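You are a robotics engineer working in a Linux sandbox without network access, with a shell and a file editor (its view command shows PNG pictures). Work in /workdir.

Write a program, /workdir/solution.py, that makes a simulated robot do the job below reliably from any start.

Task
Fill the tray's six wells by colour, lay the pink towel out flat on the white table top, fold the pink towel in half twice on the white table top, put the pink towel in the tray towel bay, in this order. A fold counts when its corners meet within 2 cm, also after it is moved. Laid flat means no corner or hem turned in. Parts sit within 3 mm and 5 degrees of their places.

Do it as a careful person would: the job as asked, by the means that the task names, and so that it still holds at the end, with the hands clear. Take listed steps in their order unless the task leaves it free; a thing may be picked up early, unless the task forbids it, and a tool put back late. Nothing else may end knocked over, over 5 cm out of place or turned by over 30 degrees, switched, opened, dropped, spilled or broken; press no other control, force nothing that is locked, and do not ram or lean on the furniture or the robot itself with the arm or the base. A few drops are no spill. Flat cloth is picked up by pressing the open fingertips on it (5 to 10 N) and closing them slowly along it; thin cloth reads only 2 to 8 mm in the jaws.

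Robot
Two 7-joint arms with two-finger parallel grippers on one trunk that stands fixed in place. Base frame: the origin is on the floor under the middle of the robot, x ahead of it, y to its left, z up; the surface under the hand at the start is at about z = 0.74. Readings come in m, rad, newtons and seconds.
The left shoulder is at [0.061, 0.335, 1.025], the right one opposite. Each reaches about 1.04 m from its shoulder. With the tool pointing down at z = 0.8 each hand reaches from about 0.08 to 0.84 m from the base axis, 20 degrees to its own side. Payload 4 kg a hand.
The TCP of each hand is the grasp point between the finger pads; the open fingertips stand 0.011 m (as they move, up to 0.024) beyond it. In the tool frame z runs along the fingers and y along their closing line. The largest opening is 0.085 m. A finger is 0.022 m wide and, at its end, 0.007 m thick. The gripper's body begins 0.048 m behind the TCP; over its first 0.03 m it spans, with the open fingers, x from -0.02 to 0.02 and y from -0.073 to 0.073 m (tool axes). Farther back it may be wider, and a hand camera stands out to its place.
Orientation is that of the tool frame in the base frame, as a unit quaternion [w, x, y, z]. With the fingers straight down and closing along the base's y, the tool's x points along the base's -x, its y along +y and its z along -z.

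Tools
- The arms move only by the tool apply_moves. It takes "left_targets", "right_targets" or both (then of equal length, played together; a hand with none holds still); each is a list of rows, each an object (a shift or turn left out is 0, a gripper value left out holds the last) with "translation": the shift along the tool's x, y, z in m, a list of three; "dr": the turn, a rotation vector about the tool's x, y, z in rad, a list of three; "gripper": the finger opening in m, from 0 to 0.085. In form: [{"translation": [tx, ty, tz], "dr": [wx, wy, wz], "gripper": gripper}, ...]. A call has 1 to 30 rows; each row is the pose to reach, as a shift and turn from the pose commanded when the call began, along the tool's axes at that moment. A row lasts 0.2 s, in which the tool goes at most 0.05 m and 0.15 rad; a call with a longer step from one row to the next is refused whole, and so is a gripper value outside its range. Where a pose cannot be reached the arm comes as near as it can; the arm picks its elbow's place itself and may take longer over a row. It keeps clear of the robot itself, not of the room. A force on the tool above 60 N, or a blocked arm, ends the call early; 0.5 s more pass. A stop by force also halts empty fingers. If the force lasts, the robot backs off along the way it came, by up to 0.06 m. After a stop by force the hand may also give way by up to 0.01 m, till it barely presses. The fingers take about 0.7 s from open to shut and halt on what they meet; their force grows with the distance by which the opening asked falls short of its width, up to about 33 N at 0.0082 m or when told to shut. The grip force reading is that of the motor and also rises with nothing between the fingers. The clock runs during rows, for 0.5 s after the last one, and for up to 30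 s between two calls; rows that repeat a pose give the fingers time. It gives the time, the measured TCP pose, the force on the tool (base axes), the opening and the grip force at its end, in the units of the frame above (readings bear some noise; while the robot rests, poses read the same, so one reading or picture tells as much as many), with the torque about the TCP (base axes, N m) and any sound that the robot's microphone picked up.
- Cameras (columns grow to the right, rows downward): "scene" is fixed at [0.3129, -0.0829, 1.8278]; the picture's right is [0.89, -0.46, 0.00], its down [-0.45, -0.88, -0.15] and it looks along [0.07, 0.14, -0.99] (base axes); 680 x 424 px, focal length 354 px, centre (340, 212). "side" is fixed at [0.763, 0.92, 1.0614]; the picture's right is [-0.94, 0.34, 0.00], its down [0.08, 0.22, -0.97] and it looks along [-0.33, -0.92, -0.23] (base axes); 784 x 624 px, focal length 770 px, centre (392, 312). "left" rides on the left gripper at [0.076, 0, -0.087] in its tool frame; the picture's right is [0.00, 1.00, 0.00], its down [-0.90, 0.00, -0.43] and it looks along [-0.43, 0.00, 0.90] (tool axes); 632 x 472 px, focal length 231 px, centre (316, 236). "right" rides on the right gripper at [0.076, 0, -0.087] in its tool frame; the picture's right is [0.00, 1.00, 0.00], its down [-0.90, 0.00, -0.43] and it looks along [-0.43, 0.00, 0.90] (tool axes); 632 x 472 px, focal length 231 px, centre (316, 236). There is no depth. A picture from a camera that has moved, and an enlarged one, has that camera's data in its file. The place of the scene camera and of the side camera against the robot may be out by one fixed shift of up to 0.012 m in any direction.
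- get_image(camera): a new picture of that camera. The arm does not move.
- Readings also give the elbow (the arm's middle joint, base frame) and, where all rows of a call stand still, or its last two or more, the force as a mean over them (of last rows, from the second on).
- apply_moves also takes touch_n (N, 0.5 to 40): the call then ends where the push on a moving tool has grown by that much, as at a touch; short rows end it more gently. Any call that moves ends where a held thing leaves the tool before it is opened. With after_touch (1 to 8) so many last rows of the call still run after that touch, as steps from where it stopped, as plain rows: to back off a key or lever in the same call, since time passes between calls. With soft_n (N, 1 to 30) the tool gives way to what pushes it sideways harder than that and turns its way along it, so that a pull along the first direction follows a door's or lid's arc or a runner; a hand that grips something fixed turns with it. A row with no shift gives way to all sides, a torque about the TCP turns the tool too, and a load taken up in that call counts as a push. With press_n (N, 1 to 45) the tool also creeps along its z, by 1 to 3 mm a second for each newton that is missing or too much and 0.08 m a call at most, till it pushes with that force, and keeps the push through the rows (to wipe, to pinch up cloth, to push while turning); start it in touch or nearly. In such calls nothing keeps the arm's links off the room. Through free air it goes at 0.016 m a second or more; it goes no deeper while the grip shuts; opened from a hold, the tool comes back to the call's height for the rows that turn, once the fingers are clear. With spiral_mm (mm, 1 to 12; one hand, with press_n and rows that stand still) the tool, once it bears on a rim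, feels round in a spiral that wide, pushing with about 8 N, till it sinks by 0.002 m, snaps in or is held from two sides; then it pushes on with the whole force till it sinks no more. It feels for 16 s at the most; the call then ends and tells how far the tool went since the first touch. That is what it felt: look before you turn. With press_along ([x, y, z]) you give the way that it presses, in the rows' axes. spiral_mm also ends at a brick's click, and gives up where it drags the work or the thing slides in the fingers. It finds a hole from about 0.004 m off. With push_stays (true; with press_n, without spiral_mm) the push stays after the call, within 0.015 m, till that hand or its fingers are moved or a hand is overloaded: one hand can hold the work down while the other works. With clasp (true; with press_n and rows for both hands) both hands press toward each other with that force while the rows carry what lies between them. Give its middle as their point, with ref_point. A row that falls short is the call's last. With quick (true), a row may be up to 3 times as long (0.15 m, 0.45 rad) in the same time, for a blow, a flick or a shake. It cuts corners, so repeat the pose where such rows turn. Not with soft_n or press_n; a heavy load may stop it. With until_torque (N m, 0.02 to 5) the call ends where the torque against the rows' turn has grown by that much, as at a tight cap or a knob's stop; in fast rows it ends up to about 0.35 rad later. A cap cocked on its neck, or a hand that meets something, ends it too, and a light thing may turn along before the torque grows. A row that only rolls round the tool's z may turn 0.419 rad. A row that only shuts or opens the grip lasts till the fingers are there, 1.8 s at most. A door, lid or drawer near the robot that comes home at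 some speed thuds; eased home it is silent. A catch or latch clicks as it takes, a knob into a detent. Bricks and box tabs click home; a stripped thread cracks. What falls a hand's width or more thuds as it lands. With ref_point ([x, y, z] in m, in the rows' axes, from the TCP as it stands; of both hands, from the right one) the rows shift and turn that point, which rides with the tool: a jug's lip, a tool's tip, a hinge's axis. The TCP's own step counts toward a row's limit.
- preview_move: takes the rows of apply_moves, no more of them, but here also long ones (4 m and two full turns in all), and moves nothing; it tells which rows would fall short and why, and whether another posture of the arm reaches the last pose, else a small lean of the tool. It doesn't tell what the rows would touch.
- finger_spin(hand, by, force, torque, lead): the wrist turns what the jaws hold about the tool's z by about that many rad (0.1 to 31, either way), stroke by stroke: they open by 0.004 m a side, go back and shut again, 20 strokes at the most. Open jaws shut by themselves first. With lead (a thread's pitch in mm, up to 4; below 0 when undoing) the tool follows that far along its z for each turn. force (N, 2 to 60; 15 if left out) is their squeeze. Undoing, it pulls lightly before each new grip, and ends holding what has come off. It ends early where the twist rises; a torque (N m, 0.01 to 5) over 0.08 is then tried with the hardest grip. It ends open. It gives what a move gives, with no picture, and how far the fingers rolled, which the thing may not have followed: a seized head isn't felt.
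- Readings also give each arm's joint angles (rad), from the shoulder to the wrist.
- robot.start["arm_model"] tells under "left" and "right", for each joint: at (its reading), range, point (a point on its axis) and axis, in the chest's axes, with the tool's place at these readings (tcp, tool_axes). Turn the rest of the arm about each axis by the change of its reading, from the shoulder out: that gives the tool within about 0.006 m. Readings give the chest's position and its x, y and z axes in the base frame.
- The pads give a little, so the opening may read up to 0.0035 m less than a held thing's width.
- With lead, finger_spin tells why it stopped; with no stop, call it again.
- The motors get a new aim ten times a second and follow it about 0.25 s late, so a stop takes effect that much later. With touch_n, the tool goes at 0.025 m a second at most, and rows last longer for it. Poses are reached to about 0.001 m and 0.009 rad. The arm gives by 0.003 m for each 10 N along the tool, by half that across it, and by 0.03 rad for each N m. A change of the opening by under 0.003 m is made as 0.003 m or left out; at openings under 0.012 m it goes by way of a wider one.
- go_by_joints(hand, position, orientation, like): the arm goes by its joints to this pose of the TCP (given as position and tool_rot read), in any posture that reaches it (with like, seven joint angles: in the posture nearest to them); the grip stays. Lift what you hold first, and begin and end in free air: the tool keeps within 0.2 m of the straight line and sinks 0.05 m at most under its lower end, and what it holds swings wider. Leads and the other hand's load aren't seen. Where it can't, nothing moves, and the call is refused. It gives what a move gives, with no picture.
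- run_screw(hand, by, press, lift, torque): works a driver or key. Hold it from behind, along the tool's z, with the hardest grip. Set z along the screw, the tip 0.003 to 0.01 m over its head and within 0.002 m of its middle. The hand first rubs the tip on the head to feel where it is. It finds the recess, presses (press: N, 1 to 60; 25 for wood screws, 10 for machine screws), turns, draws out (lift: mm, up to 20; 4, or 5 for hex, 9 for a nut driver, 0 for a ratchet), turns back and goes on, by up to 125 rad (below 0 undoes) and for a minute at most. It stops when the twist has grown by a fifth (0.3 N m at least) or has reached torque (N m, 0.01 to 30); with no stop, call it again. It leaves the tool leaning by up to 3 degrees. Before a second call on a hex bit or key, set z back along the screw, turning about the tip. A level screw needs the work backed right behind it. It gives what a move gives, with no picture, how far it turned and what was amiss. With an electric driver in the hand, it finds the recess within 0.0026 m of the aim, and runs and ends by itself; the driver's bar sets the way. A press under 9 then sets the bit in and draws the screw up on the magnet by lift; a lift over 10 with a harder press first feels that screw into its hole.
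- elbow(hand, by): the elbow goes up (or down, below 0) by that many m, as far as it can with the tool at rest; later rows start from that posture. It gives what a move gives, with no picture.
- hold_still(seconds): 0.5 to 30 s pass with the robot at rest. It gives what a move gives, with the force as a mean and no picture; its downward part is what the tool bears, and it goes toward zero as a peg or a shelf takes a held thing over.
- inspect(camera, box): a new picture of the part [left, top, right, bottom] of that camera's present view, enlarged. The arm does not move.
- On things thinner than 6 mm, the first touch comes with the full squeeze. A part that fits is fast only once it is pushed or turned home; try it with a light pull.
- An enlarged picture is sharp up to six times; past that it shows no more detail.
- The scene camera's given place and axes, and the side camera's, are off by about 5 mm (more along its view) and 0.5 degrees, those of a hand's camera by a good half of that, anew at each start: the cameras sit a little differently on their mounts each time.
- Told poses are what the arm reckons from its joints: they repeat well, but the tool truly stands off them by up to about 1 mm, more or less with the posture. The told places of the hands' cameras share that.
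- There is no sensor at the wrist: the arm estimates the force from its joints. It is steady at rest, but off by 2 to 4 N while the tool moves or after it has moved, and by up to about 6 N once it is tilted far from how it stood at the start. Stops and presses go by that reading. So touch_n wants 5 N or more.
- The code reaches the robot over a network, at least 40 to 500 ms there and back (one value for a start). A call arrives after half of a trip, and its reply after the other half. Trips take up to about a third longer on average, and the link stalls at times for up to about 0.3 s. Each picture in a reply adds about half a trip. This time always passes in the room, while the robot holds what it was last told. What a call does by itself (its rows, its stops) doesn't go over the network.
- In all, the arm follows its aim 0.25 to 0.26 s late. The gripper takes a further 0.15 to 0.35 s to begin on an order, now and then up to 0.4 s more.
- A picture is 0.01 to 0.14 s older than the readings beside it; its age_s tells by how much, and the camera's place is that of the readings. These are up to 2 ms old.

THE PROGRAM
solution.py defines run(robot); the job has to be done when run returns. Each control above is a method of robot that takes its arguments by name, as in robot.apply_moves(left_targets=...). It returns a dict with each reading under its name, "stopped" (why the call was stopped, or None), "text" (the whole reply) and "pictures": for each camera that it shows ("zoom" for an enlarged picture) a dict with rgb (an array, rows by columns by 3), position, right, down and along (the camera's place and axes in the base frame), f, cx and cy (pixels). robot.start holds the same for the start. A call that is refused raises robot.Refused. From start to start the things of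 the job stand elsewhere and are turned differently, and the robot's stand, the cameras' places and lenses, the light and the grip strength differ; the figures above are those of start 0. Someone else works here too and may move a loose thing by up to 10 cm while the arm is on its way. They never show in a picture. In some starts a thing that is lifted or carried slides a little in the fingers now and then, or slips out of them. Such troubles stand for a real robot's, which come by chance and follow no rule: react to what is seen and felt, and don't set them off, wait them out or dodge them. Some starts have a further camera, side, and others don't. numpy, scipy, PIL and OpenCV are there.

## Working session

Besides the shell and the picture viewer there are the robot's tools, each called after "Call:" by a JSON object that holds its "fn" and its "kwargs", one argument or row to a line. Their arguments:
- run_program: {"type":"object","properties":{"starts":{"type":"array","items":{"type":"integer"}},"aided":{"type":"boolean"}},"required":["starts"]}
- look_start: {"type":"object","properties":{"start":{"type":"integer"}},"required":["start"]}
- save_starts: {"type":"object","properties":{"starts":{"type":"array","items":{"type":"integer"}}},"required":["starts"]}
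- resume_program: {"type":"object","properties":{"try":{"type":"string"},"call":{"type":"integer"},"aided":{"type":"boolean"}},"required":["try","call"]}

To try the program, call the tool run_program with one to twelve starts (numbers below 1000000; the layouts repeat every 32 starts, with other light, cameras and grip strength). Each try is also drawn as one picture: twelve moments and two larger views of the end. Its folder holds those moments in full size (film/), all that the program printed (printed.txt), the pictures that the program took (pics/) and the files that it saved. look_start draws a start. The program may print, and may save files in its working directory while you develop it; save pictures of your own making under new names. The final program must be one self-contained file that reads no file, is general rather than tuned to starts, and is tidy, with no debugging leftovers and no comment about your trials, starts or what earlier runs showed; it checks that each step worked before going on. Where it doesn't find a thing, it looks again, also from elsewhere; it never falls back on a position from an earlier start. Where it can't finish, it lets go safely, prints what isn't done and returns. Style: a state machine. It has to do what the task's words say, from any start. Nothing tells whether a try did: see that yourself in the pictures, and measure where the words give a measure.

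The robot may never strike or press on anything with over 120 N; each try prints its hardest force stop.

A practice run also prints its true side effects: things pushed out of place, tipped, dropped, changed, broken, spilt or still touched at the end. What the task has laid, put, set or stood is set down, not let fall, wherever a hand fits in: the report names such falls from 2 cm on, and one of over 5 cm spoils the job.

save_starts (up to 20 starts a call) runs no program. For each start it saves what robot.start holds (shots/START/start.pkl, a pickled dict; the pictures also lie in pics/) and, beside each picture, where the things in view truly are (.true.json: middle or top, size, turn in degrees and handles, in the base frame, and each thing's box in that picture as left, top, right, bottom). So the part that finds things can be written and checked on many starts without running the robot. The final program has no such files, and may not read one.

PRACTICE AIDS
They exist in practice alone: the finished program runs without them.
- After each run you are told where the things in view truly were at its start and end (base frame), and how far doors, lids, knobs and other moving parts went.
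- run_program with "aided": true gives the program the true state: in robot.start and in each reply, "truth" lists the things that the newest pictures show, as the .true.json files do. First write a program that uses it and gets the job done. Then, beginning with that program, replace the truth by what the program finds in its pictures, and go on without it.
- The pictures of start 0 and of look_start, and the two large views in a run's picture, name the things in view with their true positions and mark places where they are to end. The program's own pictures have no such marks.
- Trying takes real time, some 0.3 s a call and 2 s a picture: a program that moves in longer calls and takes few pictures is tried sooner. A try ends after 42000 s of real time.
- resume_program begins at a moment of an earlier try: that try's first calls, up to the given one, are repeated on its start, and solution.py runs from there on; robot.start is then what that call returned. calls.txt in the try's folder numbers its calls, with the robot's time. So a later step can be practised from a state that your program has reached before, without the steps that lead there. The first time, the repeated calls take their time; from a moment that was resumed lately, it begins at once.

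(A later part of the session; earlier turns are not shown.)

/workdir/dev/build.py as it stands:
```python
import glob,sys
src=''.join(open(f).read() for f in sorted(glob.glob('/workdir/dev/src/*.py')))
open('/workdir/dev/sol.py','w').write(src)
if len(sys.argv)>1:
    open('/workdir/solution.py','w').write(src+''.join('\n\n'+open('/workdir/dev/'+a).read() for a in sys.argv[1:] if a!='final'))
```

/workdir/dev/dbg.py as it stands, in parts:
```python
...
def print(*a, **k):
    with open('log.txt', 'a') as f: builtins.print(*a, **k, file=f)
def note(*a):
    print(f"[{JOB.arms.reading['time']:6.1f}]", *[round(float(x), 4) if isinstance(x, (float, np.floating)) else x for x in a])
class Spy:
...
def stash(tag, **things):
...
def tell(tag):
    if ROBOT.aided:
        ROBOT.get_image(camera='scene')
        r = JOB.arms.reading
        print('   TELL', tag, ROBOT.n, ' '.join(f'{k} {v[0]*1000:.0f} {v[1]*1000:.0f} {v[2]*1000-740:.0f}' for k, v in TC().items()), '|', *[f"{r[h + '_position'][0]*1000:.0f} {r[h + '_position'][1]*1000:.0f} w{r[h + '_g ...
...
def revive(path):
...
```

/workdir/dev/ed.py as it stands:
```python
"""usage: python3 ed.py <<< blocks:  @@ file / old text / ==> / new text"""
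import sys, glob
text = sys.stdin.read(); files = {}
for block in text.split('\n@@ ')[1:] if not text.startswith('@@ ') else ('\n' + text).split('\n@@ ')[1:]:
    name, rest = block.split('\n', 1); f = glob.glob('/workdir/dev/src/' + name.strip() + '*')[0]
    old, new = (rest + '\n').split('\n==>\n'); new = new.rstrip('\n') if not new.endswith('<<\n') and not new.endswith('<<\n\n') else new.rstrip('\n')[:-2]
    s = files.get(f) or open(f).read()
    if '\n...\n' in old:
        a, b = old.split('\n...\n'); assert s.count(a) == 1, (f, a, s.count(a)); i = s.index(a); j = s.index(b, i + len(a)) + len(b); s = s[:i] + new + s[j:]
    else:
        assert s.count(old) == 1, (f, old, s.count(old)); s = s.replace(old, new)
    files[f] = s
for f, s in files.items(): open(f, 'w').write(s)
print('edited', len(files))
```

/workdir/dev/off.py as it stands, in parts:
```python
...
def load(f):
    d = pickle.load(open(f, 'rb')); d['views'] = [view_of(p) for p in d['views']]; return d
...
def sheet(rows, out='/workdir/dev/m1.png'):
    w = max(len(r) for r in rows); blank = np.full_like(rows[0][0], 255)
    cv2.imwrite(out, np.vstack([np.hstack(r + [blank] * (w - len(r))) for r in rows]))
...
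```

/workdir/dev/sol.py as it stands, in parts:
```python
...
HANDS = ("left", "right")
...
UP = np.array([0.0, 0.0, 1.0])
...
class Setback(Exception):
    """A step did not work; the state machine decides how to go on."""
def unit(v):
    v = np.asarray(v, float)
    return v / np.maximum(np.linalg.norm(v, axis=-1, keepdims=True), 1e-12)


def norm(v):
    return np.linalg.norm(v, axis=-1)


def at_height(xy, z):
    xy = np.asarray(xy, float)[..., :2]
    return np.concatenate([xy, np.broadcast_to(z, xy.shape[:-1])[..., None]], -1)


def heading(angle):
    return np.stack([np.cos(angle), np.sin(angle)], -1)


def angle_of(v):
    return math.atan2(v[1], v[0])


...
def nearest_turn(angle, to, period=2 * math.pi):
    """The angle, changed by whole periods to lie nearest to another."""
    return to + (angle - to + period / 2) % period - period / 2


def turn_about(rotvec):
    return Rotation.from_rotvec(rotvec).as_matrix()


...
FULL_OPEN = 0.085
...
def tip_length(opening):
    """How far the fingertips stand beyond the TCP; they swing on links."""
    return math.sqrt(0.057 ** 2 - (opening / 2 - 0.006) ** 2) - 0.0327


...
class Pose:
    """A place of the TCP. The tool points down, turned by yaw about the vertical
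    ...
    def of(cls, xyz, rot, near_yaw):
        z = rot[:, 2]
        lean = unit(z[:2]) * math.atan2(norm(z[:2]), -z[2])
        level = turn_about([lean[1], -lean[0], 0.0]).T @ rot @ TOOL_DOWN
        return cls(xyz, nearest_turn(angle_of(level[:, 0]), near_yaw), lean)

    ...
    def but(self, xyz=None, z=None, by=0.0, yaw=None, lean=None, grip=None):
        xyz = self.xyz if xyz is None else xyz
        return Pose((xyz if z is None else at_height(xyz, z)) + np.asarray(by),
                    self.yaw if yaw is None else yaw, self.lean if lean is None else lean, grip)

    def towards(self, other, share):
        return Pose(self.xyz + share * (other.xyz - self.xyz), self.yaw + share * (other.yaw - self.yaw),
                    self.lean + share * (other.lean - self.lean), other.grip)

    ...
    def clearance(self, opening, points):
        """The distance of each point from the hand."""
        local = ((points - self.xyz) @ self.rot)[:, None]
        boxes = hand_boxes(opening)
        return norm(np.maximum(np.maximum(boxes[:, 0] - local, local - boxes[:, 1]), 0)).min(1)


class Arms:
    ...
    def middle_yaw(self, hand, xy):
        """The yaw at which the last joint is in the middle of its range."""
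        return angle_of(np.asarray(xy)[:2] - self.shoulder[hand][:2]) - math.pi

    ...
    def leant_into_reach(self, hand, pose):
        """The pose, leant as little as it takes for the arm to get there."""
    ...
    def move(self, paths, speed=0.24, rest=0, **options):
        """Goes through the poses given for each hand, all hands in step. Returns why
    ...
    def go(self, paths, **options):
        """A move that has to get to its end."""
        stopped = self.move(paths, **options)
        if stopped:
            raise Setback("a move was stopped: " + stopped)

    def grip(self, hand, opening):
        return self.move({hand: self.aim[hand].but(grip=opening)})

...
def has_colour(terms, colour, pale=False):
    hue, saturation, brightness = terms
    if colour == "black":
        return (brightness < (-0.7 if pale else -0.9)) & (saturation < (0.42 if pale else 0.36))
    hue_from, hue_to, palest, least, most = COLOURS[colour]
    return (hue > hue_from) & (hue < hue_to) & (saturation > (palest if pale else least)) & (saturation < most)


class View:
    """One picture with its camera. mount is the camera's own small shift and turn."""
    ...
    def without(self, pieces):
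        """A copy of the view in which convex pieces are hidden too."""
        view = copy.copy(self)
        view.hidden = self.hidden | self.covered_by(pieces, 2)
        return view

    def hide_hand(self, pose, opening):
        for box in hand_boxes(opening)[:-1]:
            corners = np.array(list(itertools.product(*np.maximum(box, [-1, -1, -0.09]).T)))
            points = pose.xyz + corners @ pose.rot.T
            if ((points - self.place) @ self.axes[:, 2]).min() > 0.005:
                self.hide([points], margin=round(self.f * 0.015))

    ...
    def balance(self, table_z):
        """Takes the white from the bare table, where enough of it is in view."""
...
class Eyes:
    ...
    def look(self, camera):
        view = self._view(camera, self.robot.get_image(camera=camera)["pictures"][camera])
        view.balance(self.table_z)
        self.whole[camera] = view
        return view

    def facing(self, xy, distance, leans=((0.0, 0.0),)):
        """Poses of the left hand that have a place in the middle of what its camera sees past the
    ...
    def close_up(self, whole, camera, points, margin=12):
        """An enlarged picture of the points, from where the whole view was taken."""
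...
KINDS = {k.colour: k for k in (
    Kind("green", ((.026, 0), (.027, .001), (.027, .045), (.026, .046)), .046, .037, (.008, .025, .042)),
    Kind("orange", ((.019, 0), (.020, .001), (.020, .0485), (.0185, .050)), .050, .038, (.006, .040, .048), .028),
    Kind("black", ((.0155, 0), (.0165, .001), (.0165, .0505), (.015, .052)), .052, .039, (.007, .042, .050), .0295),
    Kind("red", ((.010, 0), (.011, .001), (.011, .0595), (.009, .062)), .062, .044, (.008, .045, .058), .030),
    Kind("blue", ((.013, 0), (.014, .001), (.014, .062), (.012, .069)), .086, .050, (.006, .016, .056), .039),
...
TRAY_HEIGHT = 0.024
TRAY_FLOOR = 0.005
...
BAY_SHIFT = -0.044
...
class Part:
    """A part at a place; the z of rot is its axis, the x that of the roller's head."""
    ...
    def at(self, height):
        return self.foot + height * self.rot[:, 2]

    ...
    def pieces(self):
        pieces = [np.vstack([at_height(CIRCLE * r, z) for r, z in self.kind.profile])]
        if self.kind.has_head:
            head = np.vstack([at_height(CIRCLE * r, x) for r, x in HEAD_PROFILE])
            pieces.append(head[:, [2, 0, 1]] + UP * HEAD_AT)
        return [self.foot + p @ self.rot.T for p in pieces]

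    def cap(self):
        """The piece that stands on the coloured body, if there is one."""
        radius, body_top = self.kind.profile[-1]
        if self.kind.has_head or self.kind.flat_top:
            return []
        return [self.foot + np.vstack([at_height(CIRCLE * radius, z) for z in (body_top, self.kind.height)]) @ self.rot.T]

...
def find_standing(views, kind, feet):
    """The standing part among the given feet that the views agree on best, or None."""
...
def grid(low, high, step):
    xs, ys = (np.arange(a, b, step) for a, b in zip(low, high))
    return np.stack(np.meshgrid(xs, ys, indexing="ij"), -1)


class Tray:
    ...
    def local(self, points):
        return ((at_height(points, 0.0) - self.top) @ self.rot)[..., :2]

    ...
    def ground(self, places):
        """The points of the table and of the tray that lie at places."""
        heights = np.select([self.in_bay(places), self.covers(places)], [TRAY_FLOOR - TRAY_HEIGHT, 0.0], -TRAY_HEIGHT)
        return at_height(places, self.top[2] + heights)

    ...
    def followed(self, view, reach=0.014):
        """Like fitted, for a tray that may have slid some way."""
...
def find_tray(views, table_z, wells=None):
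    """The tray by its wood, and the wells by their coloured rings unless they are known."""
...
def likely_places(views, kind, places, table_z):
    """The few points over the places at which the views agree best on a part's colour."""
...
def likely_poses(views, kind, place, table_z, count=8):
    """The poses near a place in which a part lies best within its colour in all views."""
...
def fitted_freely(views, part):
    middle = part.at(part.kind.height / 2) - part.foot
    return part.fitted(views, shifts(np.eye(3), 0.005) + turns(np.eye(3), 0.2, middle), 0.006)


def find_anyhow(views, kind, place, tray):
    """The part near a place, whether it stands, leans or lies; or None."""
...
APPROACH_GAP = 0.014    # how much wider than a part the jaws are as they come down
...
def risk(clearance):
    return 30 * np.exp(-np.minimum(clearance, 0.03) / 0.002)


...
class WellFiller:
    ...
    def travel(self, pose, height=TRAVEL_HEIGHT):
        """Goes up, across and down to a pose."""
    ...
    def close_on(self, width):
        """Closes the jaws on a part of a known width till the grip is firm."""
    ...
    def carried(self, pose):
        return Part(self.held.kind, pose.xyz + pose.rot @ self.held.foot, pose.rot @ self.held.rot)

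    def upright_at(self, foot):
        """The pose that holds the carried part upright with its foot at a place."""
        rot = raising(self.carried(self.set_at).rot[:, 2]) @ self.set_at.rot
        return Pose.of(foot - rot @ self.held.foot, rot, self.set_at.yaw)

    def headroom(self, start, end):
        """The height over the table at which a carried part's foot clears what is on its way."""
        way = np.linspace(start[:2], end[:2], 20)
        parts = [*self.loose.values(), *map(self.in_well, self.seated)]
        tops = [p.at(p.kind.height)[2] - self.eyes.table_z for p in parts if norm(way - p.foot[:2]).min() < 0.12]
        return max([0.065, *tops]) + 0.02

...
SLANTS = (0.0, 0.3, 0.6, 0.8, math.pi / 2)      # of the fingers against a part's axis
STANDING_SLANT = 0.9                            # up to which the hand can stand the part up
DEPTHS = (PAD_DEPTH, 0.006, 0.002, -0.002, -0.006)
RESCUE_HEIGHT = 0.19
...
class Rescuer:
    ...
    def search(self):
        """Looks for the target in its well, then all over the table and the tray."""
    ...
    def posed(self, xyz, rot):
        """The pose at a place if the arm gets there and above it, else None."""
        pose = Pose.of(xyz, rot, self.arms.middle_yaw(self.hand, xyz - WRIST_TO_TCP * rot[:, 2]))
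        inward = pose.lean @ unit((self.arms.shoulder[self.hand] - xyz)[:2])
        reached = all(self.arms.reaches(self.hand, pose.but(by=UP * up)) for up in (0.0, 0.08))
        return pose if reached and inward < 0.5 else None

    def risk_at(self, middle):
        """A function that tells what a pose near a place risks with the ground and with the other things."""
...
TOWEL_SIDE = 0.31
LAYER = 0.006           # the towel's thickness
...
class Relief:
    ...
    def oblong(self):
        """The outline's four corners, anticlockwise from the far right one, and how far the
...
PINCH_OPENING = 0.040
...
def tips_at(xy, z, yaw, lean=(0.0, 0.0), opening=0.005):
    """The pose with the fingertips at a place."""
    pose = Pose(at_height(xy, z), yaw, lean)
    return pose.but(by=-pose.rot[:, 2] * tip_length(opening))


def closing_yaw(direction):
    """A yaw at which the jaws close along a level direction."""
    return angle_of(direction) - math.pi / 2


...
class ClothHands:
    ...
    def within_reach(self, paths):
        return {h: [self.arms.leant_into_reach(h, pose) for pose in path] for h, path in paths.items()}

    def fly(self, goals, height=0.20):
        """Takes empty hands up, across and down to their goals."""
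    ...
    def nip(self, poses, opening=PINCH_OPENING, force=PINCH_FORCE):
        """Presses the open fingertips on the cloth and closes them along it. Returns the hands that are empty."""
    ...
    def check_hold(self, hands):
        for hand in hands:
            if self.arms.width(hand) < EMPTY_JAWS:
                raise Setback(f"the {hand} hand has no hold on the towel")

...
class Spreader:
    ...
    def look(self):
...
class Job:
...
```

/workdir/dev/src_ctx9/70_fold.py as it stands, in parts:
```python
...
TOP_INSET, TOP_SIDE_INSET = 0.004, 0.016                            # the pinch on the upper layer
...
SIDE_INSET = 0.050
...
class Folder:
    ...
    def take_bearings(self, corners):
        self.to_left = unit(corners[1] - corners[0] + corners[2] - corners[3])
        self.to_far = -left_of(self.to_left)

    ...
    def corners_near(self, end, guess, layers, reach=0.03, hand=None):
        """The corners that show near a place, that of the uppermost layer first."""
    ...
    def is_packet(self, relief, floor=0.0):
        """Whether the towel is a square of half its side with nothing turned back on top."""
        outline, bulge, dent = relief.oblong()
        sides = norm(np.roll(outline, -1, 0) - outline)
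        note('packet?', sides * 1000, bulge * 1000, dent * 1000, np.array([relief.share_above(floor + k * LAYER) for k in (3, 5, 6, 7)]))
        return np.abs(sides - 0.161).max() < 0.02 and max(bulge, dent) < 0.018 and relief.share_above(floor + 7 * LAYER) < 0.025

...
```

View /workdir/dev/m1.png

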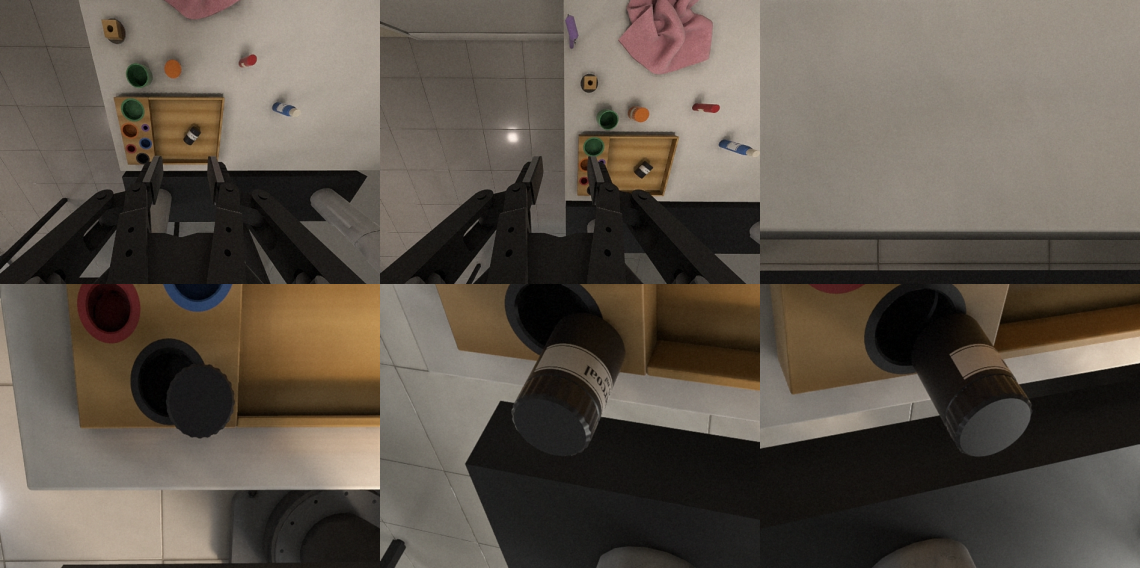

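```bash
cd /workdir/dev; python3 ed.py <<'EOF'
@@ 00
import copy
==>
import contextlib
import copy
@@ 10
        return math.hypot(other.yaw - self.yaw, norm(other.lean - self.lean))
==>
        """A bound on the angle through which the tool turns on its way to another pose."""
        leaning, most = norm(other.lean - self.lean), max(norm(self.lean), norm(other.lean))
        return math.hypot(abs(other.yaw - self.yaw) + leaning * most / 2, leaning)
@@ 10
        self.reading = self.robot.apply_moves(**targets, **options)
==>
        try:
            self.reading = self.robot.apply_moves(**targets, **options)
        except self.robot.Refused as refusal:
            raise Setback(f"a move was refused: {refusal}") from None
@@ 35
def filled_mask(
==>
def screened(view, ring):
    """A copy of a view without a well's ring and without dark areas wider than any part, such as the robot's body."""
    view = view.without([ring])
    width = round(0.06 * view.f / (view.place[2] - ring[0, 2]))
    dark = has_colour(view.terms, "black", pale=True).astype(np.uint8)
    view.hidden |= 255 * cv2.dilate(cv2.erode(dark, np.ones((width, width))), np.ones((width * 5 // 4,) * 2))
    return view


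def filled_mask(
@@ 45
def body_holds(part):
...
class Rescuer:
==>
def odd_holds(part):
    """Ways to hold a part however it lies, by its round body or by its two ends: how poor the
    hold is, the width between the pads, and the tool's place and axes."""
    kind, axis = part.kind, part.rot[:, 2]
    level = unit(np.cross(axis, UP)) if part.tilt > 0.02 else part.rot[:, 1]

    def holds(poor, width, middle, closing, fingers, depth):
        for y in (closing, -closing):
            if fingers[2] < -0.55 and abs(y[2]) < 0.45:
                yield (poor + 2 * abs(y[2]) + 1 + fingers[2], width, middle - fingers * (tip_length(width) - depth),
                       np.array([np.cross(y, fingers), y, fingers]).T)
    for spin in np.arange(24) * math.pi / 12:
        across = turn_about(axis * spin) @ level
        for slant, share in itertools.product(SLANTS, (0.5, 0.62, 0.8)):
            for depth in DEPTHS if slant > 0.5 else DEPTHS[:1]:
                past_axis = depth * math.sin(slant) + 0.011 * math.cos(slant)
                poor = (100 * max(0.0, 0.010 - past_axis) + 3 * (past_axis < 0.002) + 2 * (slant > STANDING_SLANT)
                        + abs(share - 0.62))
                yield from holds(poor, 2 * kind.radius, part.at(share * kind.profile[-1][1]), across,
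                                 turn_about(across * slant) @ -axis, depth)
        if kind.height + APPROACH_GAP < FULL_OPEN:
            for aside in (-0.006, 0.0, 0.006):
                yield from holds(3.5 + 50 * abs(aside), kind.height, part.at(kind.height / 2) + aside * level, axis, across, 0.005)


class Rescuer:
@@ 45
        ring = [tray.ring(kind.colour, 0.002)]
...
            part = find_anyhow(close, kind, place, tray)
==>
        ring = tray.ring(kind.colour, 0.002)
        places = grid(tray.top[:2] - [0.12, 0.68], tray.top[:2] + [0.55, 0.17], 0.004)
        for place in likely_places([screened(view, ring) for view in views], kind, places, eyes.table_z):
            close = []
            for pose in eyes.facing(place[:2], 0.29, 0.4 * heading(np.radians([0, 120, 240]))):
                with contextlib.suppress(Setback):
                    self.wells.travel(pose)
                box = place + 0.07 * np.vstack([np.eye(3), -np.eye(3)])
                close.append(screened(eyes.close_up(eyes.look(self.hand), self.hand, box, margin=0), ring))
            stash('near', views=close, colour=kind.colour, at=place)
            part = find_anyhow(close, kind, place, tray)
@@ 45
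        opening = 2 * part.kind.radius + APPROACH_GAP
...
        if least > 6 and wells.loose:
==>
        risked, own = self.risk_at(part.at(part.kind.height / 2)), np.vstack(part.pieces() + part.cap())
        least, best, width = 12.0, None, None
        for cost, between, xyz, rot in sorted(odd_holds(part), key=lambda hold: hold[0]):
            pose = self.posed(xyz, rot) if cost < least else None
            if pose:
                opening = between + APPROACH_GAP
                cost += risked(pose, opening) + 0.3 * risk(pose.clearance(opening, own).min()) + 0.5 * self.chance.random()
                if cost < least:
                    least, best, width = cost, pose, between
        if least > 6 and wells.loose:
@@ 45
        wells.travel(best.but(by=UP * 0.06, grip=opening), RESCUE_HEIGHT)
==>
        wells.travel(best.but(by=UP * 0.06, grip=width + APPROACH_GAP), RESCUE_HEIGHT)
@@ 45
        wells.close_on(2 * part.kind.radius)
==>
        wells.close_on(width)
@@ 45
        places = grid((wells.tray.top[0], -0.1), (0.7
==>
        places = grid((wells.tray.top[0], -0.04), (0.7
@@ 35
        note('likely', best, scores.max())
        yield best
==>
        note('likely', best, scores.max())
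        if scores.max() > 0.05:
            yield best
EOF
python3 build.py dbg.py e51.py; cat ../runs/073_start24/pics/089_zoom.json | head -c 600; echo; cat > t23.py <<'EOF'
from off import *
import json,re
from PIL import Image
sol.note=lambda *a: print('  ',*a)
def pic(run,name,mount,white=None):
    j=json.load(open(f'../runs/{run}/pics/{name}.json')); p=dict(j); p['rgb']=np.array(Image.open(f'../runs/{run}/pics/{name}.png').convert('RGB'))
    v=View(p,white,mount); v.raw=p['rgb']
    rot=v.told_axes@np.array([[0,1,0],[-0.902,0,-0.431],[-0.431,0,0.902]])
    v.hide_hand(Pose.of(v.told_place-rot@[0.0763,0,-0.087],rot,0),0.047)
    if white is None: v.balance(0.74)
    return v
for run,lo,cl in (('073_start14',('042','044','046','049'),()),('073_start24',('068','070','072','075'),(89,93,96))):
    log=open(f'../runs/{run}/log.txt').read(); mount=np.array(re.search(r'mount \[(.*?)\]',log)[1].split(),float)/1000
    names=[f.split('/')[-1][:-4] for f in sorted(glob.glob(f'../runs/{run}/pics/0[0-9][0-9]_left.png'))]; print(names)
    if cl: lo=[n[:3] for n in names if 60<int(n[:3])<77][:4]
    views=[pic(run,n+'_left',mount) for n in lo]
    tray=find_tray(views,0.74); tray=tray.followed(views[0])[0]; ring=tray.ring('black',.002)
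    pl=list(likely_places([screened(v,ring) for v in views],KINDS['black'],grid(tray.top[:2] - [0.12, 0.68], tray.top[:2] + [0.55, 0.17], 0.004),0.74))
    if cl:
        close=[screened(pic(run,'%03d_zoom'%k,mount,pic(run,'%03d_left'%(k-1),mount).white),ring) for k in cl]
        p=find_anyhow(close,KINDS['black'],pl[0],tray); print(p and (p.at(.026),p.tilt))
        sheet([[np.where(v.hidden[...,None]>0,v.raw//2+np.uint8([0,0,90]),v.raw)[::2,::2,::-1] for v in close]])
EOF
python3 t23.py
```

```text
edited 4
{"position": [0.2884, 0.3629, 1.0308], "right": [-0.0025, -0.9995, 0.0299], "down": [-0.9205, 0.014, 0.3904], "along": [-0.3906, -0.0265, -0.9202], "f": 708.6, "cx": 309.9, "cy": 511.8, "age_s": 0.038}
['000_left', '006_left', '009_left', '012_left', '016_left', '020_left', '022_left', '025_left', '028_left', '042_left', '044_left', '046_left', '049_left', '051_left', '055_left', '058_left', '062_left', '065_left', '069_left', '072_left', '076_left', '079_left', '083_left', '086_left', '090_left', '093_left', '096_left', '098_left']
   likely [0.34089014 0.19396863 0.752     ] 0.24866305709055636
   likely [0.45289014 0.36996863 0.752     ] 0.23794730333797826
   likely [0.45689014 0.31796863 0.752     ] 0.19800471048380455
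['000_left', '006_left', '009_left', '012_left', '016_left', '020_left', '022_left', '025_left', '028_left', '035_left', '041_left', '050_left', '054_left', '068_left', '070_left', '073_left', '075_left', '078_left', '081_left', '085_left', '088_left', '092_left', '095_left', '099_left']
   likely [0.27222762 0.3617155  0.78      ] 0.3212234721244761
   likely [0.72422762 0.1137155  0.765     ] 0.16531605677472158
   likely [0.49622762 0.3817155  0.752     ] 0.09153936974828888
   anyhow 0.25
None
```

```bash
cd /workdir/dev; cat >> t23.py <<'EOF'
kind=KINDS['black']; true=Part(kind,[0.293,0.351,0.764])
for name,vs in (('screened',close),('ringless',[screened(pic(run,'%03d_zoom'%k,mount,pic(run,'%03d_left'%(k-1),mount).white),ring+[1,0,0]) for k in cl])):
    p,s=fitted_freely(vs,true); print(name,p.foot,p.tilt,s)
    feet = tray.ground(grid(pl[0][:2] - 0.05, pl[0][:2] + 0.05, 0.003).reshape(-1, 2)); g=find_standing(vs,kind,feet); print(g and g.foot)
    p=find_anyhow(vs,kind,pl[0],tray); print(p and (p.at(.026),p.tilt))
EOF
python3 t23.py | tail -8
```

```text
screened [0.29384296 0.35057432 0.76411922] 0.0006896567386157249 0.6371681415929203
[0.26734058 0.36700874 0.74      ]
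   anyhow 0.25
None
ringless [0.2938616  0.35056401 0.7641181 ] 0.0017308680937069534 0.6333333333333333
[0.30263564 0.36976494 0.764     ]
   anyhow 0.35454545454545455
(array([0.30086456, 0.3567157 , 0.79141309]), 0.5004963527447054)
```

View /workdir/dev/m1.png

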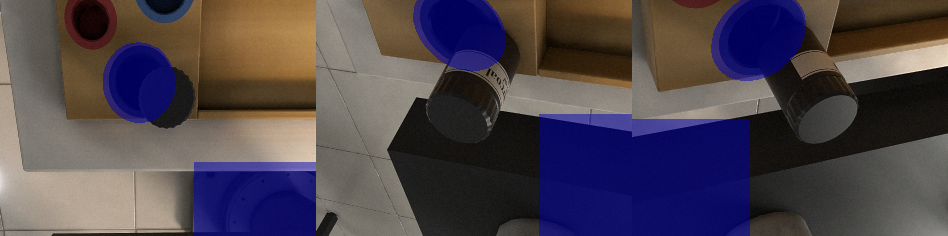

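```bash
cd /workdir/dev; python3 ed.py <<'EOF'
@@ 35
    feet = tray.ground(grid(place[:2] - 0.05, place[:2] + 0.05, 0.003).reshape(-1, 2))
...
    note('anyhow', share)
==>
    def feet(half, step):
        return tray.ground(grid(place[:2] - half, place[:2] + half, step).reshape(-1, 2))

    def best_of(guesses):
        return max((fitted_freely(views, guess) for guess in guesses if guess), key=lambda fit: fit[1])
    part, share = best_of([find_standing(views, kind, feet(0.05, 0.003)),
                           *likely_poses(views, kind, place, tray.top[2] - TRAY_HEIGHT)])
    if share < 0.5:
        part, share = best_of([part, *(Part(kind, foot) for foot in feet(0.035, 0.01))])
    note('anyhow', share)
EOF
python3 build.py dbg.py e51.py; time python3 t23.py | tail -9; sed -i 's/a\[6\]/a[6]/' t22.py; python3 t22.py 2>&1 | cut -c1-140 | head -19
```

```text
edited 1
(array([0.29383561, 0.35058953, 0.79011954]), 0.0010816395034287576)
screened [0.29384296 0.35057432 0.76411922] 0.0006896567386157249 0.6371681415929203
[0.26734058 0.36700874 0.74      ]
   anyhow 0.6415929203539823
(array([0.29383561, 0.35058953, 0.79011954]), 0.0010816395034287576)
ringless [0.2938616  0.35056401 0.7641181 ] 0.0017308680937069534 0.6333333333333333
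[0.30263564 0.36976494 0.764     ]
   anyhow 0.6333333333333333
(array([0.29382166, 0.35054286, 0.79011907]), 0.0017800094400057863)
0 red tilt 0 local [-55.  73.] cand [11, 73, 75] cost 0.4 lean 0.30 slant 17 z 74 | set [ 0.41 -0.04  0.79] [ 0.  -0.3] dyaw 2.4 0.4 0.1
0 orange tilt 1 local [-43. 125.] cand [29, 68, 50] cost 0.3 lean 0.01 slant 0 z 66 | set [ 0.41 -0.04  0.78] [-0.  0.] dyaw -0.0 0.4 0.0
0 green tilt 1 local [53. 82.] cand [13, 70] cost 0.3 lean 0.02 slant 0 z 61 | set [ 0.41 -0.04  0.78] [0. 0.] dyaw -0.3 0.5 0.1
0 blue tilt 90 local [-31. -19.] cand [19, 37] cost 3.3 lean 0.26 slant 90 z 37 | set [ 0.49 -0.02  0.77] [ 0. -0.] dyaw -0.5 0.2 0.0
0 purple tilt 101 local [90. 48.] cand [72, 8, 131] cost 1.1 lean 0.96 slant 46 z 41 | set [ 0.49 -0.    0.8 ] [ 0.18 -0.78] dyaw 0.8 0.1 0.
17 red tilt 90 local [239. -32.] cand [20, 30] cost 2.5 lean 0.00 slant 90 z 29 | set [ 0.39 -0.03  0.77] [0. 0.] dyaw 2.1 0.1 0.1
17 orange tilt 90 local [167.  36.] cand [8] cost 2.3 lean 0.00 slant 90 z 31 | set [ 0.39 -0.04  0.77] [0. 0.] dyaw 1.3 0.1 0.1
17 green tilt 1 local [135. 138.] cand [31, 69] cost 0.3 lean 0.01 slant 0 z 37 | set [ 0.39 -0.04  0.78] [-0. -0.] dyaw 0.0 0.5 0.1
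17 blue tilt 0 local [-55.  75.] cand [39, 24] cost 0.4 lean 0.30 slant 17 z 78 | set [0.51 0.01 0.79] [ 0.06 -0.29] dyaw 2.1 0.4 0.0
17 purple tilt 88 local [359. 121.] cand [74, 9, 75] cost 1.3 lean 0.73 slant 46 z 27 | set [0.51 0.03 0.8 ] [ 0.18 -0.78] dyaw 1.8 0.2 0.0
21 black tilt 91 local [ 180. -225.] cand [11, 334, 486] cost 2.3 lean 0.01 slant 90 z 27 | set [ 0.49 -0.04  0.77] [0. 0.] dyaw 1.3 0.1 0.1
21 red tilt 90 local [ 160. -128.] cand [16, 34] cost 2.7 lean 0.01 slant 90 z 29 | set [ 0.5  -0.03  0.77] [-0. -0.] dyaw -0.3 0.4 0.1
21 blue tilt 78 local [66. 43.] cand [26, 31] cost 3.6 lean 0.33 slant 90 z 44 | set [ 0.47 -0.04  0.77] [-0.  0.] dyaw 1.3 0.1 0.0
21 orange tilt 0 local [  7. 113.] cand [51, 36] cost 0.3 lean 0.01 slant 0 z 66 | set [ 0.5  -0.04  0.78] [-0. -0.] dyaw 0.0 0.5 0.1
21 purple tilt 88 local [218. -61.] cand [70, 5] cost 1.2 lean 0.74 slant 46 z 30 | set [ 0.38 -0.02  0.82] [ 0.15 -0.79] dyaw 2.1 0.1 0.0
27 red tilt 90 local [ 197. -185.] cand [18, 31, 78] cost 2.5 lean 0.00 slant 90 z 30 | set [ 0.44 -0.03  0.77] [0. 0.] dyaw 2.1 0.1 0.0
27 green tilt 54 local [80. 97.] cand [24, 75] cost 0.3 lean 0.34 slant 34 z 56 | set [ 0.45 -0.03  0.78] [ 0.44 -0.41] dyaw -0.0 0.1 0.0
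27 purple tilt 0 local [100.  64.] cand [18, 118, 96] cost 0.5 lean 0.80 slant 46 z 81 | set [ 0.43 -0.03  0.8 ] [ 0.44 -0.67] dyaw -0.0 1.1
3 blue tilt 88 local [231.  91.] cand [15, 36] Traceback (most recent call last):
real	0m10.944s
user	0m10.914s
sys	0m0.204s
```

```bash
cd /workdir/dev; python3 ed.py <<'EOF'
@@ 70
END_INSET, END_OPENING, END_LANDING = 0.039, 0.046, 0.058 
==>
END_INSET, END_OPENING, END_LANDING = 0.039, 0.046, 0.066 
@@ 70
END_APEX = (0.100, 0.108) 
==>
END_APEX = (0.100, 0.098) 
@@ 70
0.0049, 0.0075, 0.0125 
==>
0.0049, 0.0075, 0.015  
@@ 70
    def at_corner(self, end, corner, inset, up, opening=0.005, hand=None):
==>
    def at_corner(self, end, corner, inset, up, opening=0.005, hand=None, side_inset=TOP_SIDE_INSET):
@@ 70
            corner - [TOP_SIDE_INSET, inset] @ outward
==>
            corner - [side_inset, inset] @ outward
EOF
cat > e52.py <<'EOF'
LIMIT = 1500
def hook2(gap): return 0.0 if gap < 0.028 else gap
def true_gap():
    c = np.array(ROBOT.truth['pink towel']['own_corners']); return norm(c[:, None] - c).max()
def look_both(f, guess, floor):
    hand = 'left' if floor else 'right'; other = HANDS[hand == 'left']
    f.cloth.fly({other: f.cloth.aside(other)})
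    for tag, inset, side in (('old', 0.045, 0.016), ('new', 0.0, 0.070)):
        try:
            f.cloth.fly({hand: f.at_corner('right', guess, inset, 0.082 + floor, hand=hand, side_inset=side).but(grip=PINCH_OPENING)})
            note('VIEW', tag); f.corners_near('right', guess, 3 + floor / LAYER, 0.035, hand)
        except Setback as e: print(e)
def stow_exp():
    f, tray, cloth, arms = JOB.folder, JOB.wells.tray, JOB.cloth, JOB.arms
    floor = 0.0
    for cycle in range(9):
        ROBOT.get_image(camera='scene')
        corner = np.array(ROBOT.truth['pink towel']['own_corners'])[:, :2].mean(0)
        if cycle < 3: look_both(f, corner, floor)
        INSET, W, F = [(0.052, 0.066, 10.0), (0.048, 0.058, 10.0)][RNG.integers(2)]
        R = RNG.choice([0.0, 0.016, 0.032]); mode = RNG.choice(['taut', 'taut', 'half', 'old']); P = RNG.choice([4.0, 8.0])
        note('VARIANT', cycle, INSET, W, R, mode, P)
        tell('before')
        start = corner + INSET * f.to_left - SIDE_INSET * f.to_far
        body = corner + TOWEL_SIDE / 4 * (f.to_left - f.to_far) - start
        turn = nearest_turn(angle_of(tray.rot[:2, 1]) - angle_of(f.to_left), 0)
        rot = turn_about(UP * turn)[:2, :2]
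        along, across = rot @ f.to_left, rot @ f.to_far
        end = tray.place([0.0, BAY_SHIFT + 0.004])[:2] - rot @ body
        hand = min(HANDS, key=lambda h: max(norm(xy - arms.shoulder[h][:2]) for xy in (start, end + 0.05 * along)))
        other = HANDS[hand == "left"]
        yaw = nearest_turn(closing_yaw(f.to_left), arms.middle_yaw(hand, (start + end) / 2), math.pi)
        cloth.fly({other: cloth.aside(other)})
        cloth.nip({hand: arms.leant_into_reach(hand, tips_at(start, f.table_z + floor + 4 * LAYER, yaw, opening=W))}, W, F)
        tell('pinched3')
        w = arms.width(hand)
        lift = [tips_at(start + d * unit(body), f.table_z + z, yaw) for d, z in ((0.03, 0.083), (0.073, 0.198))]
        path = ((0.092, 0.192), (0.092, 0.13), (0.072, 0.096), (0.038, 0.066), (0.012, 0.044), (0.012 + 0.4 * R, 0.028), (0.012 + R, 0.018))
        lay = [tips_at(end + d * along - 0.6 * max(d - 0.02 - R * (z < 0.04), 0) * across, f.table_z + TRAY_FLOOR + z, yaw + turn) for d, z in path]
        arms.go(cloth.within_reach({hand: lift + [lift[-1].towards(lay[0], k / 4) for k in range(1, 5)]}), speed=0.18, rest=2)
        cloth.check_hold([hand])
        arms.go(cloth.within_reach({hand: lay[1:-1]}), speed=0.1, rest=2)
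        idle = np.clip(arms.reading[hand + '_force'][2], -1, 3)
        arms.go(cloth.within_reach({hand: lay[-1:]}), speed=0.1)
        tell('held3')
        if mode == 'old':
            arms.go({hand: arms.aim[hand].but(grip=W + 0.01)}, press_n=7)
        else:
            arms.go({hand: arms.aim[hand].but()}, rest=4, press_n=P + idle)
            T = (W - w) / 2 + R * (1 if mode == 'taut' else 0.5); a = arms.aim[hand]
            note('pressed', a.xyz[2] + tip_length(w) - 0.745, arms.reading[hand + '_force'][2], idle, T)
            arms.go({hand: [a.but(by=at_height(-along * T * np.clip((k - 1.5) / 8, 0, 1), 0.0), grip=w + (W - w) * min(1, k / 8)) for k in range(1, 11)]}, press_n=P + idle)
        arms.go(cloth.within_reach({hand: [arms.aim[hand].but(by=UP * 0.08)]}))
        tell('stowed')
        f.to_left, f.to_far = along, across
        cloth.towel_at = end + rot @ body
        relief = cloth.relief(); floor = TRAY_FLOOR
        note('in bay', (np.abs(tray.local(relief.outline) - [0.0, BAY_SHIFT]).max(0)) * 1000, (tray.local(relief.middle) - [0.0, BAY_SHIFT]) * 1000)
        f.is_packet(relief, floor)
        f.take_bearings(relief.oblong()[0])
        if true_gap() > 0.036 or arms.reading['time'] > LIMIT: break
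    return 'look at towel'
def run(robot, state='prepare', path=None):
    global JOB, ROBOT, RNG
    ROBOT = Spy(robot)
    rng = RNG = np.random.default_rng(int(robot.start['left_position'][0] * 1e5))
    JOB = Job(ROBOT); w, arms = JOB.wells, JOB.arms
    if path: revive(path)
    look = JOB.states['look at towel']
    JOB.states['look at towel'] = (lambda: look[0]() if JOB.arms.reading['time'] < LIMIT - 200 else 'done',) + look[1:]
    JOB.states['stow'] = (stow_exp, 'put down', 9)
    search = JOB.states['search']
    JOB.states['search'] = (lambda: search[0]() if JOB.arms.reading['time'] < 500 else 'find room',) + search[1:]
    carry = JOB.states['carry']; once = {}
    victims = {rng.choice(['black', 'red', 'blue', 'purple', 'red'])}
    def drop():
        c = w.target
        if c in once or c not in victims: return carry[0]()
        once[c] = 1
        part, well = w.carried(arms.pose('left')), w.tray.well(c)
        beyond = well[:2] + (1.7 * part.kind.radius + 0.003) * heading(w.set_at.yaw)
        goal = w.upright_at(at_height(beyond, 0.74 + w.headroom(part.foot, well)))
        up = arms.aim['left'].but(z=goal.xyz[2])
        arms.go({'left': arms.leant_into_reach('left', up)})
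        k0 = rng.integers(1, 6)
        path = [arms.leant_into_reach('left', up.towards(goal, k / 6)).but(grip=part.kind.grip_width + 0.015 if k > k0 else None) for k in range(1, 7)]
        arms.move({'left': path}, rest=5)
        arms.grip('left', part.kind.grip_width - 0.004)
        note('DROPPED', c, k0, 'call', ROBOT.n)
        raise Setback('dropped')
    JOB.states['carry'] = (drop,) + carry[1:]
    JOB.run(state)
    print('calls', ROBOT.n)
EOF
grep -n "^END_\|^ONE" src/70_fold.py; grep -n "== stow" -B12 ../runs/069_start19/log.txt | grep KEEP | head -3; python3 build.py dbg.py e52.py; cd ..; python3 -c "import solution"
```

```text
edited 1
17:END_INSET, END_OPENING, END_LANDING = 0.039, 0.046, 0.066           # the pinch on two layers
19:END_FORCE = 7.5
24:END_APEX = (0.100, 0.098)                                           # along the strip and above the table
25:ONE_LAYER, TWO_LAYERS, FOUR_LAYERS = 0.0049, 0.0075, 0.015          # bounds of the jaws' readings
153-   KEEP 19 relief call 330 0.27
155-   KEEP 20 corner call 335 0.27
233-   KEEP 34 relief call 536 0.27
```

```bash
cd /workdir/dev; grep -n "== stow" ../runs/069_start19/log.txt | head -1; cat > r2.py <<'EOF'
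_run = run
def run(robot):
    global LIMIT
    LIMIT = robot.start['time'] + 170
    _run(robot, 'stow', '/workdir/runs/069_start19/k20_corner.pkl')
EOF
python3 build.py dbg.py e52.py r2.py; cd ..; python3 -c "import solution"
```

```text
158:[ 508.0] == stow purple
```

Call:
{"fn": "resume_program", "kwargs": {
  "try": "069_start19",
  "call": 335,
  "aided": true
}}

```text
start 19: the program ran to its end; ended at 565 s after 38 calls; force stops 0; side effects: none; picture: runs/074_start19/film.png
truly, at the start (base frame, m): green mask cup middle [0.569, 0.403, 0.763], turned -114.0 degrees; orange scrub pot middle [0.61, 0.303, 0.765], turned -62.0 degrees; blue toner flask middle [0.549, 0.084, 0.783], turned 95.0 degrees; black charcoal tub middle [0.522, 0.014, 0.766], turned 124.0 degrees; red balm stick middle [0.462, 0.086, 0.771], turned 179.0 degrees; purple face roller middle [0.769, 0.411, 0.796], turned 156.0 degrees; pink towel middle [0.76, 0.219, 0.759], its own corners [[0.77, 0.226, 0.743], [0.873, 0.188, 0.748], [0.656, 0.117, 0.743], [0.722, 0.35, 0.743]], 37% lying open; white table top top [0.608, -0.256, 0.74], turned 90.0 degrees; tray towel bay top [0.39, 0.225, 0.745], turned 90.0 degrees; facial tray middle [0.39, 0.269, 0.752], turned -90.0 degrees; roller holder middle [0.648, 0.393, 0.753], turned -90.0 degrees
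truly, at the end (base frame, m): green mask cup middle [0.463, 0.374, 0.768], turned -127.0 degrees; orange scrub pot middle [0.402, 0.392, 0.77], turned -47.0 degrees; blue toner flask middle [0.361, 0.351, 0.788], turned 95.0 degrees; black charcoal tub middle [0.305, 0.367, 0.771], turned -175.0 degrees; red balm stick middle [0.343, 0.399, 0.776], turned 180.0 degrees; purple face roller middle [0.412, 0.345, 0.801], turned -180.0 degrees; pink towel middle [0.392, 0.225, 0.76], its own corners [[0.469, 0.157, 0.748], [0.456, 0.229, 0.748], [0.469, 0.161, 0.76], [0.472, 0.149, 0.76]], 25% lying open; white table top top [0.608, -0.256, 0.74], turned 90.0 degrees; tray towel bay top [0.39, 0.225, 0.745], turned 90.0 degrees; facial tray middle [0.39, 0.269, 0.752], turned -90.0 degrees; folded grey t-shirt middle [0.462, -0.79, 0.769], turned -89.0 degrees; folded grey t-shirt middle [0.479, -0.785, 0.749], turned -91.0 degrees; roller holder middle [0.648, 0.393, 0.753], turned -90.0 degrees
```

```bash
cd /workdir/runs; cut -c1-200 074_start19/log.txt; grep "TELL pinched3\|TELL stowed\|TELL end2" 069_start19/log.txt | head -4
```

```text
[ 509.1] == stow None
[ 514.9] VIEW old
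   KEEP 1 corner call 6 0.27
   HOOK right 3.0 true-guess [-6.  -2.1] z 0.76 found-true [array([-1.8,  0.3]), array([13. ,  5.9])]
[ 518.4] VIEW new
   KEEP 2 corner call 10 0.27
   HOOK right 3.0 true-guess [-6.  -2.1] z 0.76 found-true [array([-0.2, -0.5]), array([13. ,  5.9])]
[ 518.4] VARIANT 0 0.048 0.058 0.0 taut 8.0
   TELL before 11 Tr 616 -220 8 Tl 619 -224 21 Bl 614 -211 20 Br 615 -213 3 | 360 561 w40.0 618 -147 w40.0
[ 535.2] pinched {'right': 0.0151} {'right': np.float64(1.1)}
   TELL pinched3 18 Tr 619 -200 9 Tl 618 -205 23 Bl 611 -194 24 Br 617 -200 3 | 360 561 w40.0 569 -167 w15.1
   TELL held3 22 Tr 468 184 8 Tl 469 175 21 Bl 463 188 25 Br 456 228 7 | 360 561 w40.0 419 212 w13.7
[ 547.9] pressed 0.0665 6.6 0.6 0.0215
   TELL stowed 26 Tr 469 157 8 Tl 472 149 20 Bl 469 161 20 Br 456 229 8 | 360 561 w40.0 419 191 w58.0
   KEEP 3 relief call 38 0.25
[ 563.7] in bay [87.3751 88.5611] [-0.288  -0.3565]
[ 563.7] packet? [167.0312 152.0516 155.5046 157.5803] 9.6605 7.0145 [0.9412 0.3067 0.1536 0.0203]
[ 563.7] == look at towel None
calls 38
   TELL end2 315 Tr 616 -220 8 Tl 619 -224 21 Bl 614 -211 20 Br 615 -213 3 | 360 560 w40.0 577 -204 w0.0
   TELL end2 318 Tr 616 -220 8 Tl 619 -224 21 Bl 614 -211 20 Br 615 -213 3 | 360 560 w40.0 505 -202 w0.0
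   TELL pinched3 342 Tr 618 -202 6 Tl 615 -211 18 Bl 610 -201 23 Br 617 -195 3 | 360 561 w40.0 569 -174 w15.1
   TELL stowed 349 Tr 468 155 13 Tl 467 150 26 Bl 461 162 25 Br 468 158 8 | 360 560 w40.0 413 203 w70.1
```

```bash
cd /workdir/dev; python3 - <<'EOF'
s=open('e52.py').read()
s=s.replace("[(0.052, 0.066, 10.0), (0.048, 0.058, 10.0)][RNG.integers(2)]","[(0.052, 0.066, 10.0), (0.058, 0.078, 10.0), (0.055, 0.072, 14.0)][RNG.integers(3)]")
s=s.replace("""        w = arms.width(hand)
""","""        w = arms.width(hand)
        if w < 0.0165:
            a = arms.aim[hand]
            arms.go({hand: [a.but(by=at_height(-f.to_left * (W - w) / 2 * np.clip((k - 1.5) / 8, 0, 1), 0.0), grip=w + (W - w) * min(1, k / 8)) for k in range(1, 11)]}, press_n=7)
            arms.go(cloth.within_reach({hand: [arms.aim[hand].but(by=UP * 0.06)]})); tell('undone')
            continue
""")
s=s.replace("a.xyz[2] + tip_length(w)","a.xyz[2] - tip_length(w)").replace("if cycle < 3:","if cycle < 2:")
open('e52.py','w').write(s)
EOF
python3 build.py dbg.py e52.py; cd ..; python3 -c "import solution"
```

```text
(no output)
```

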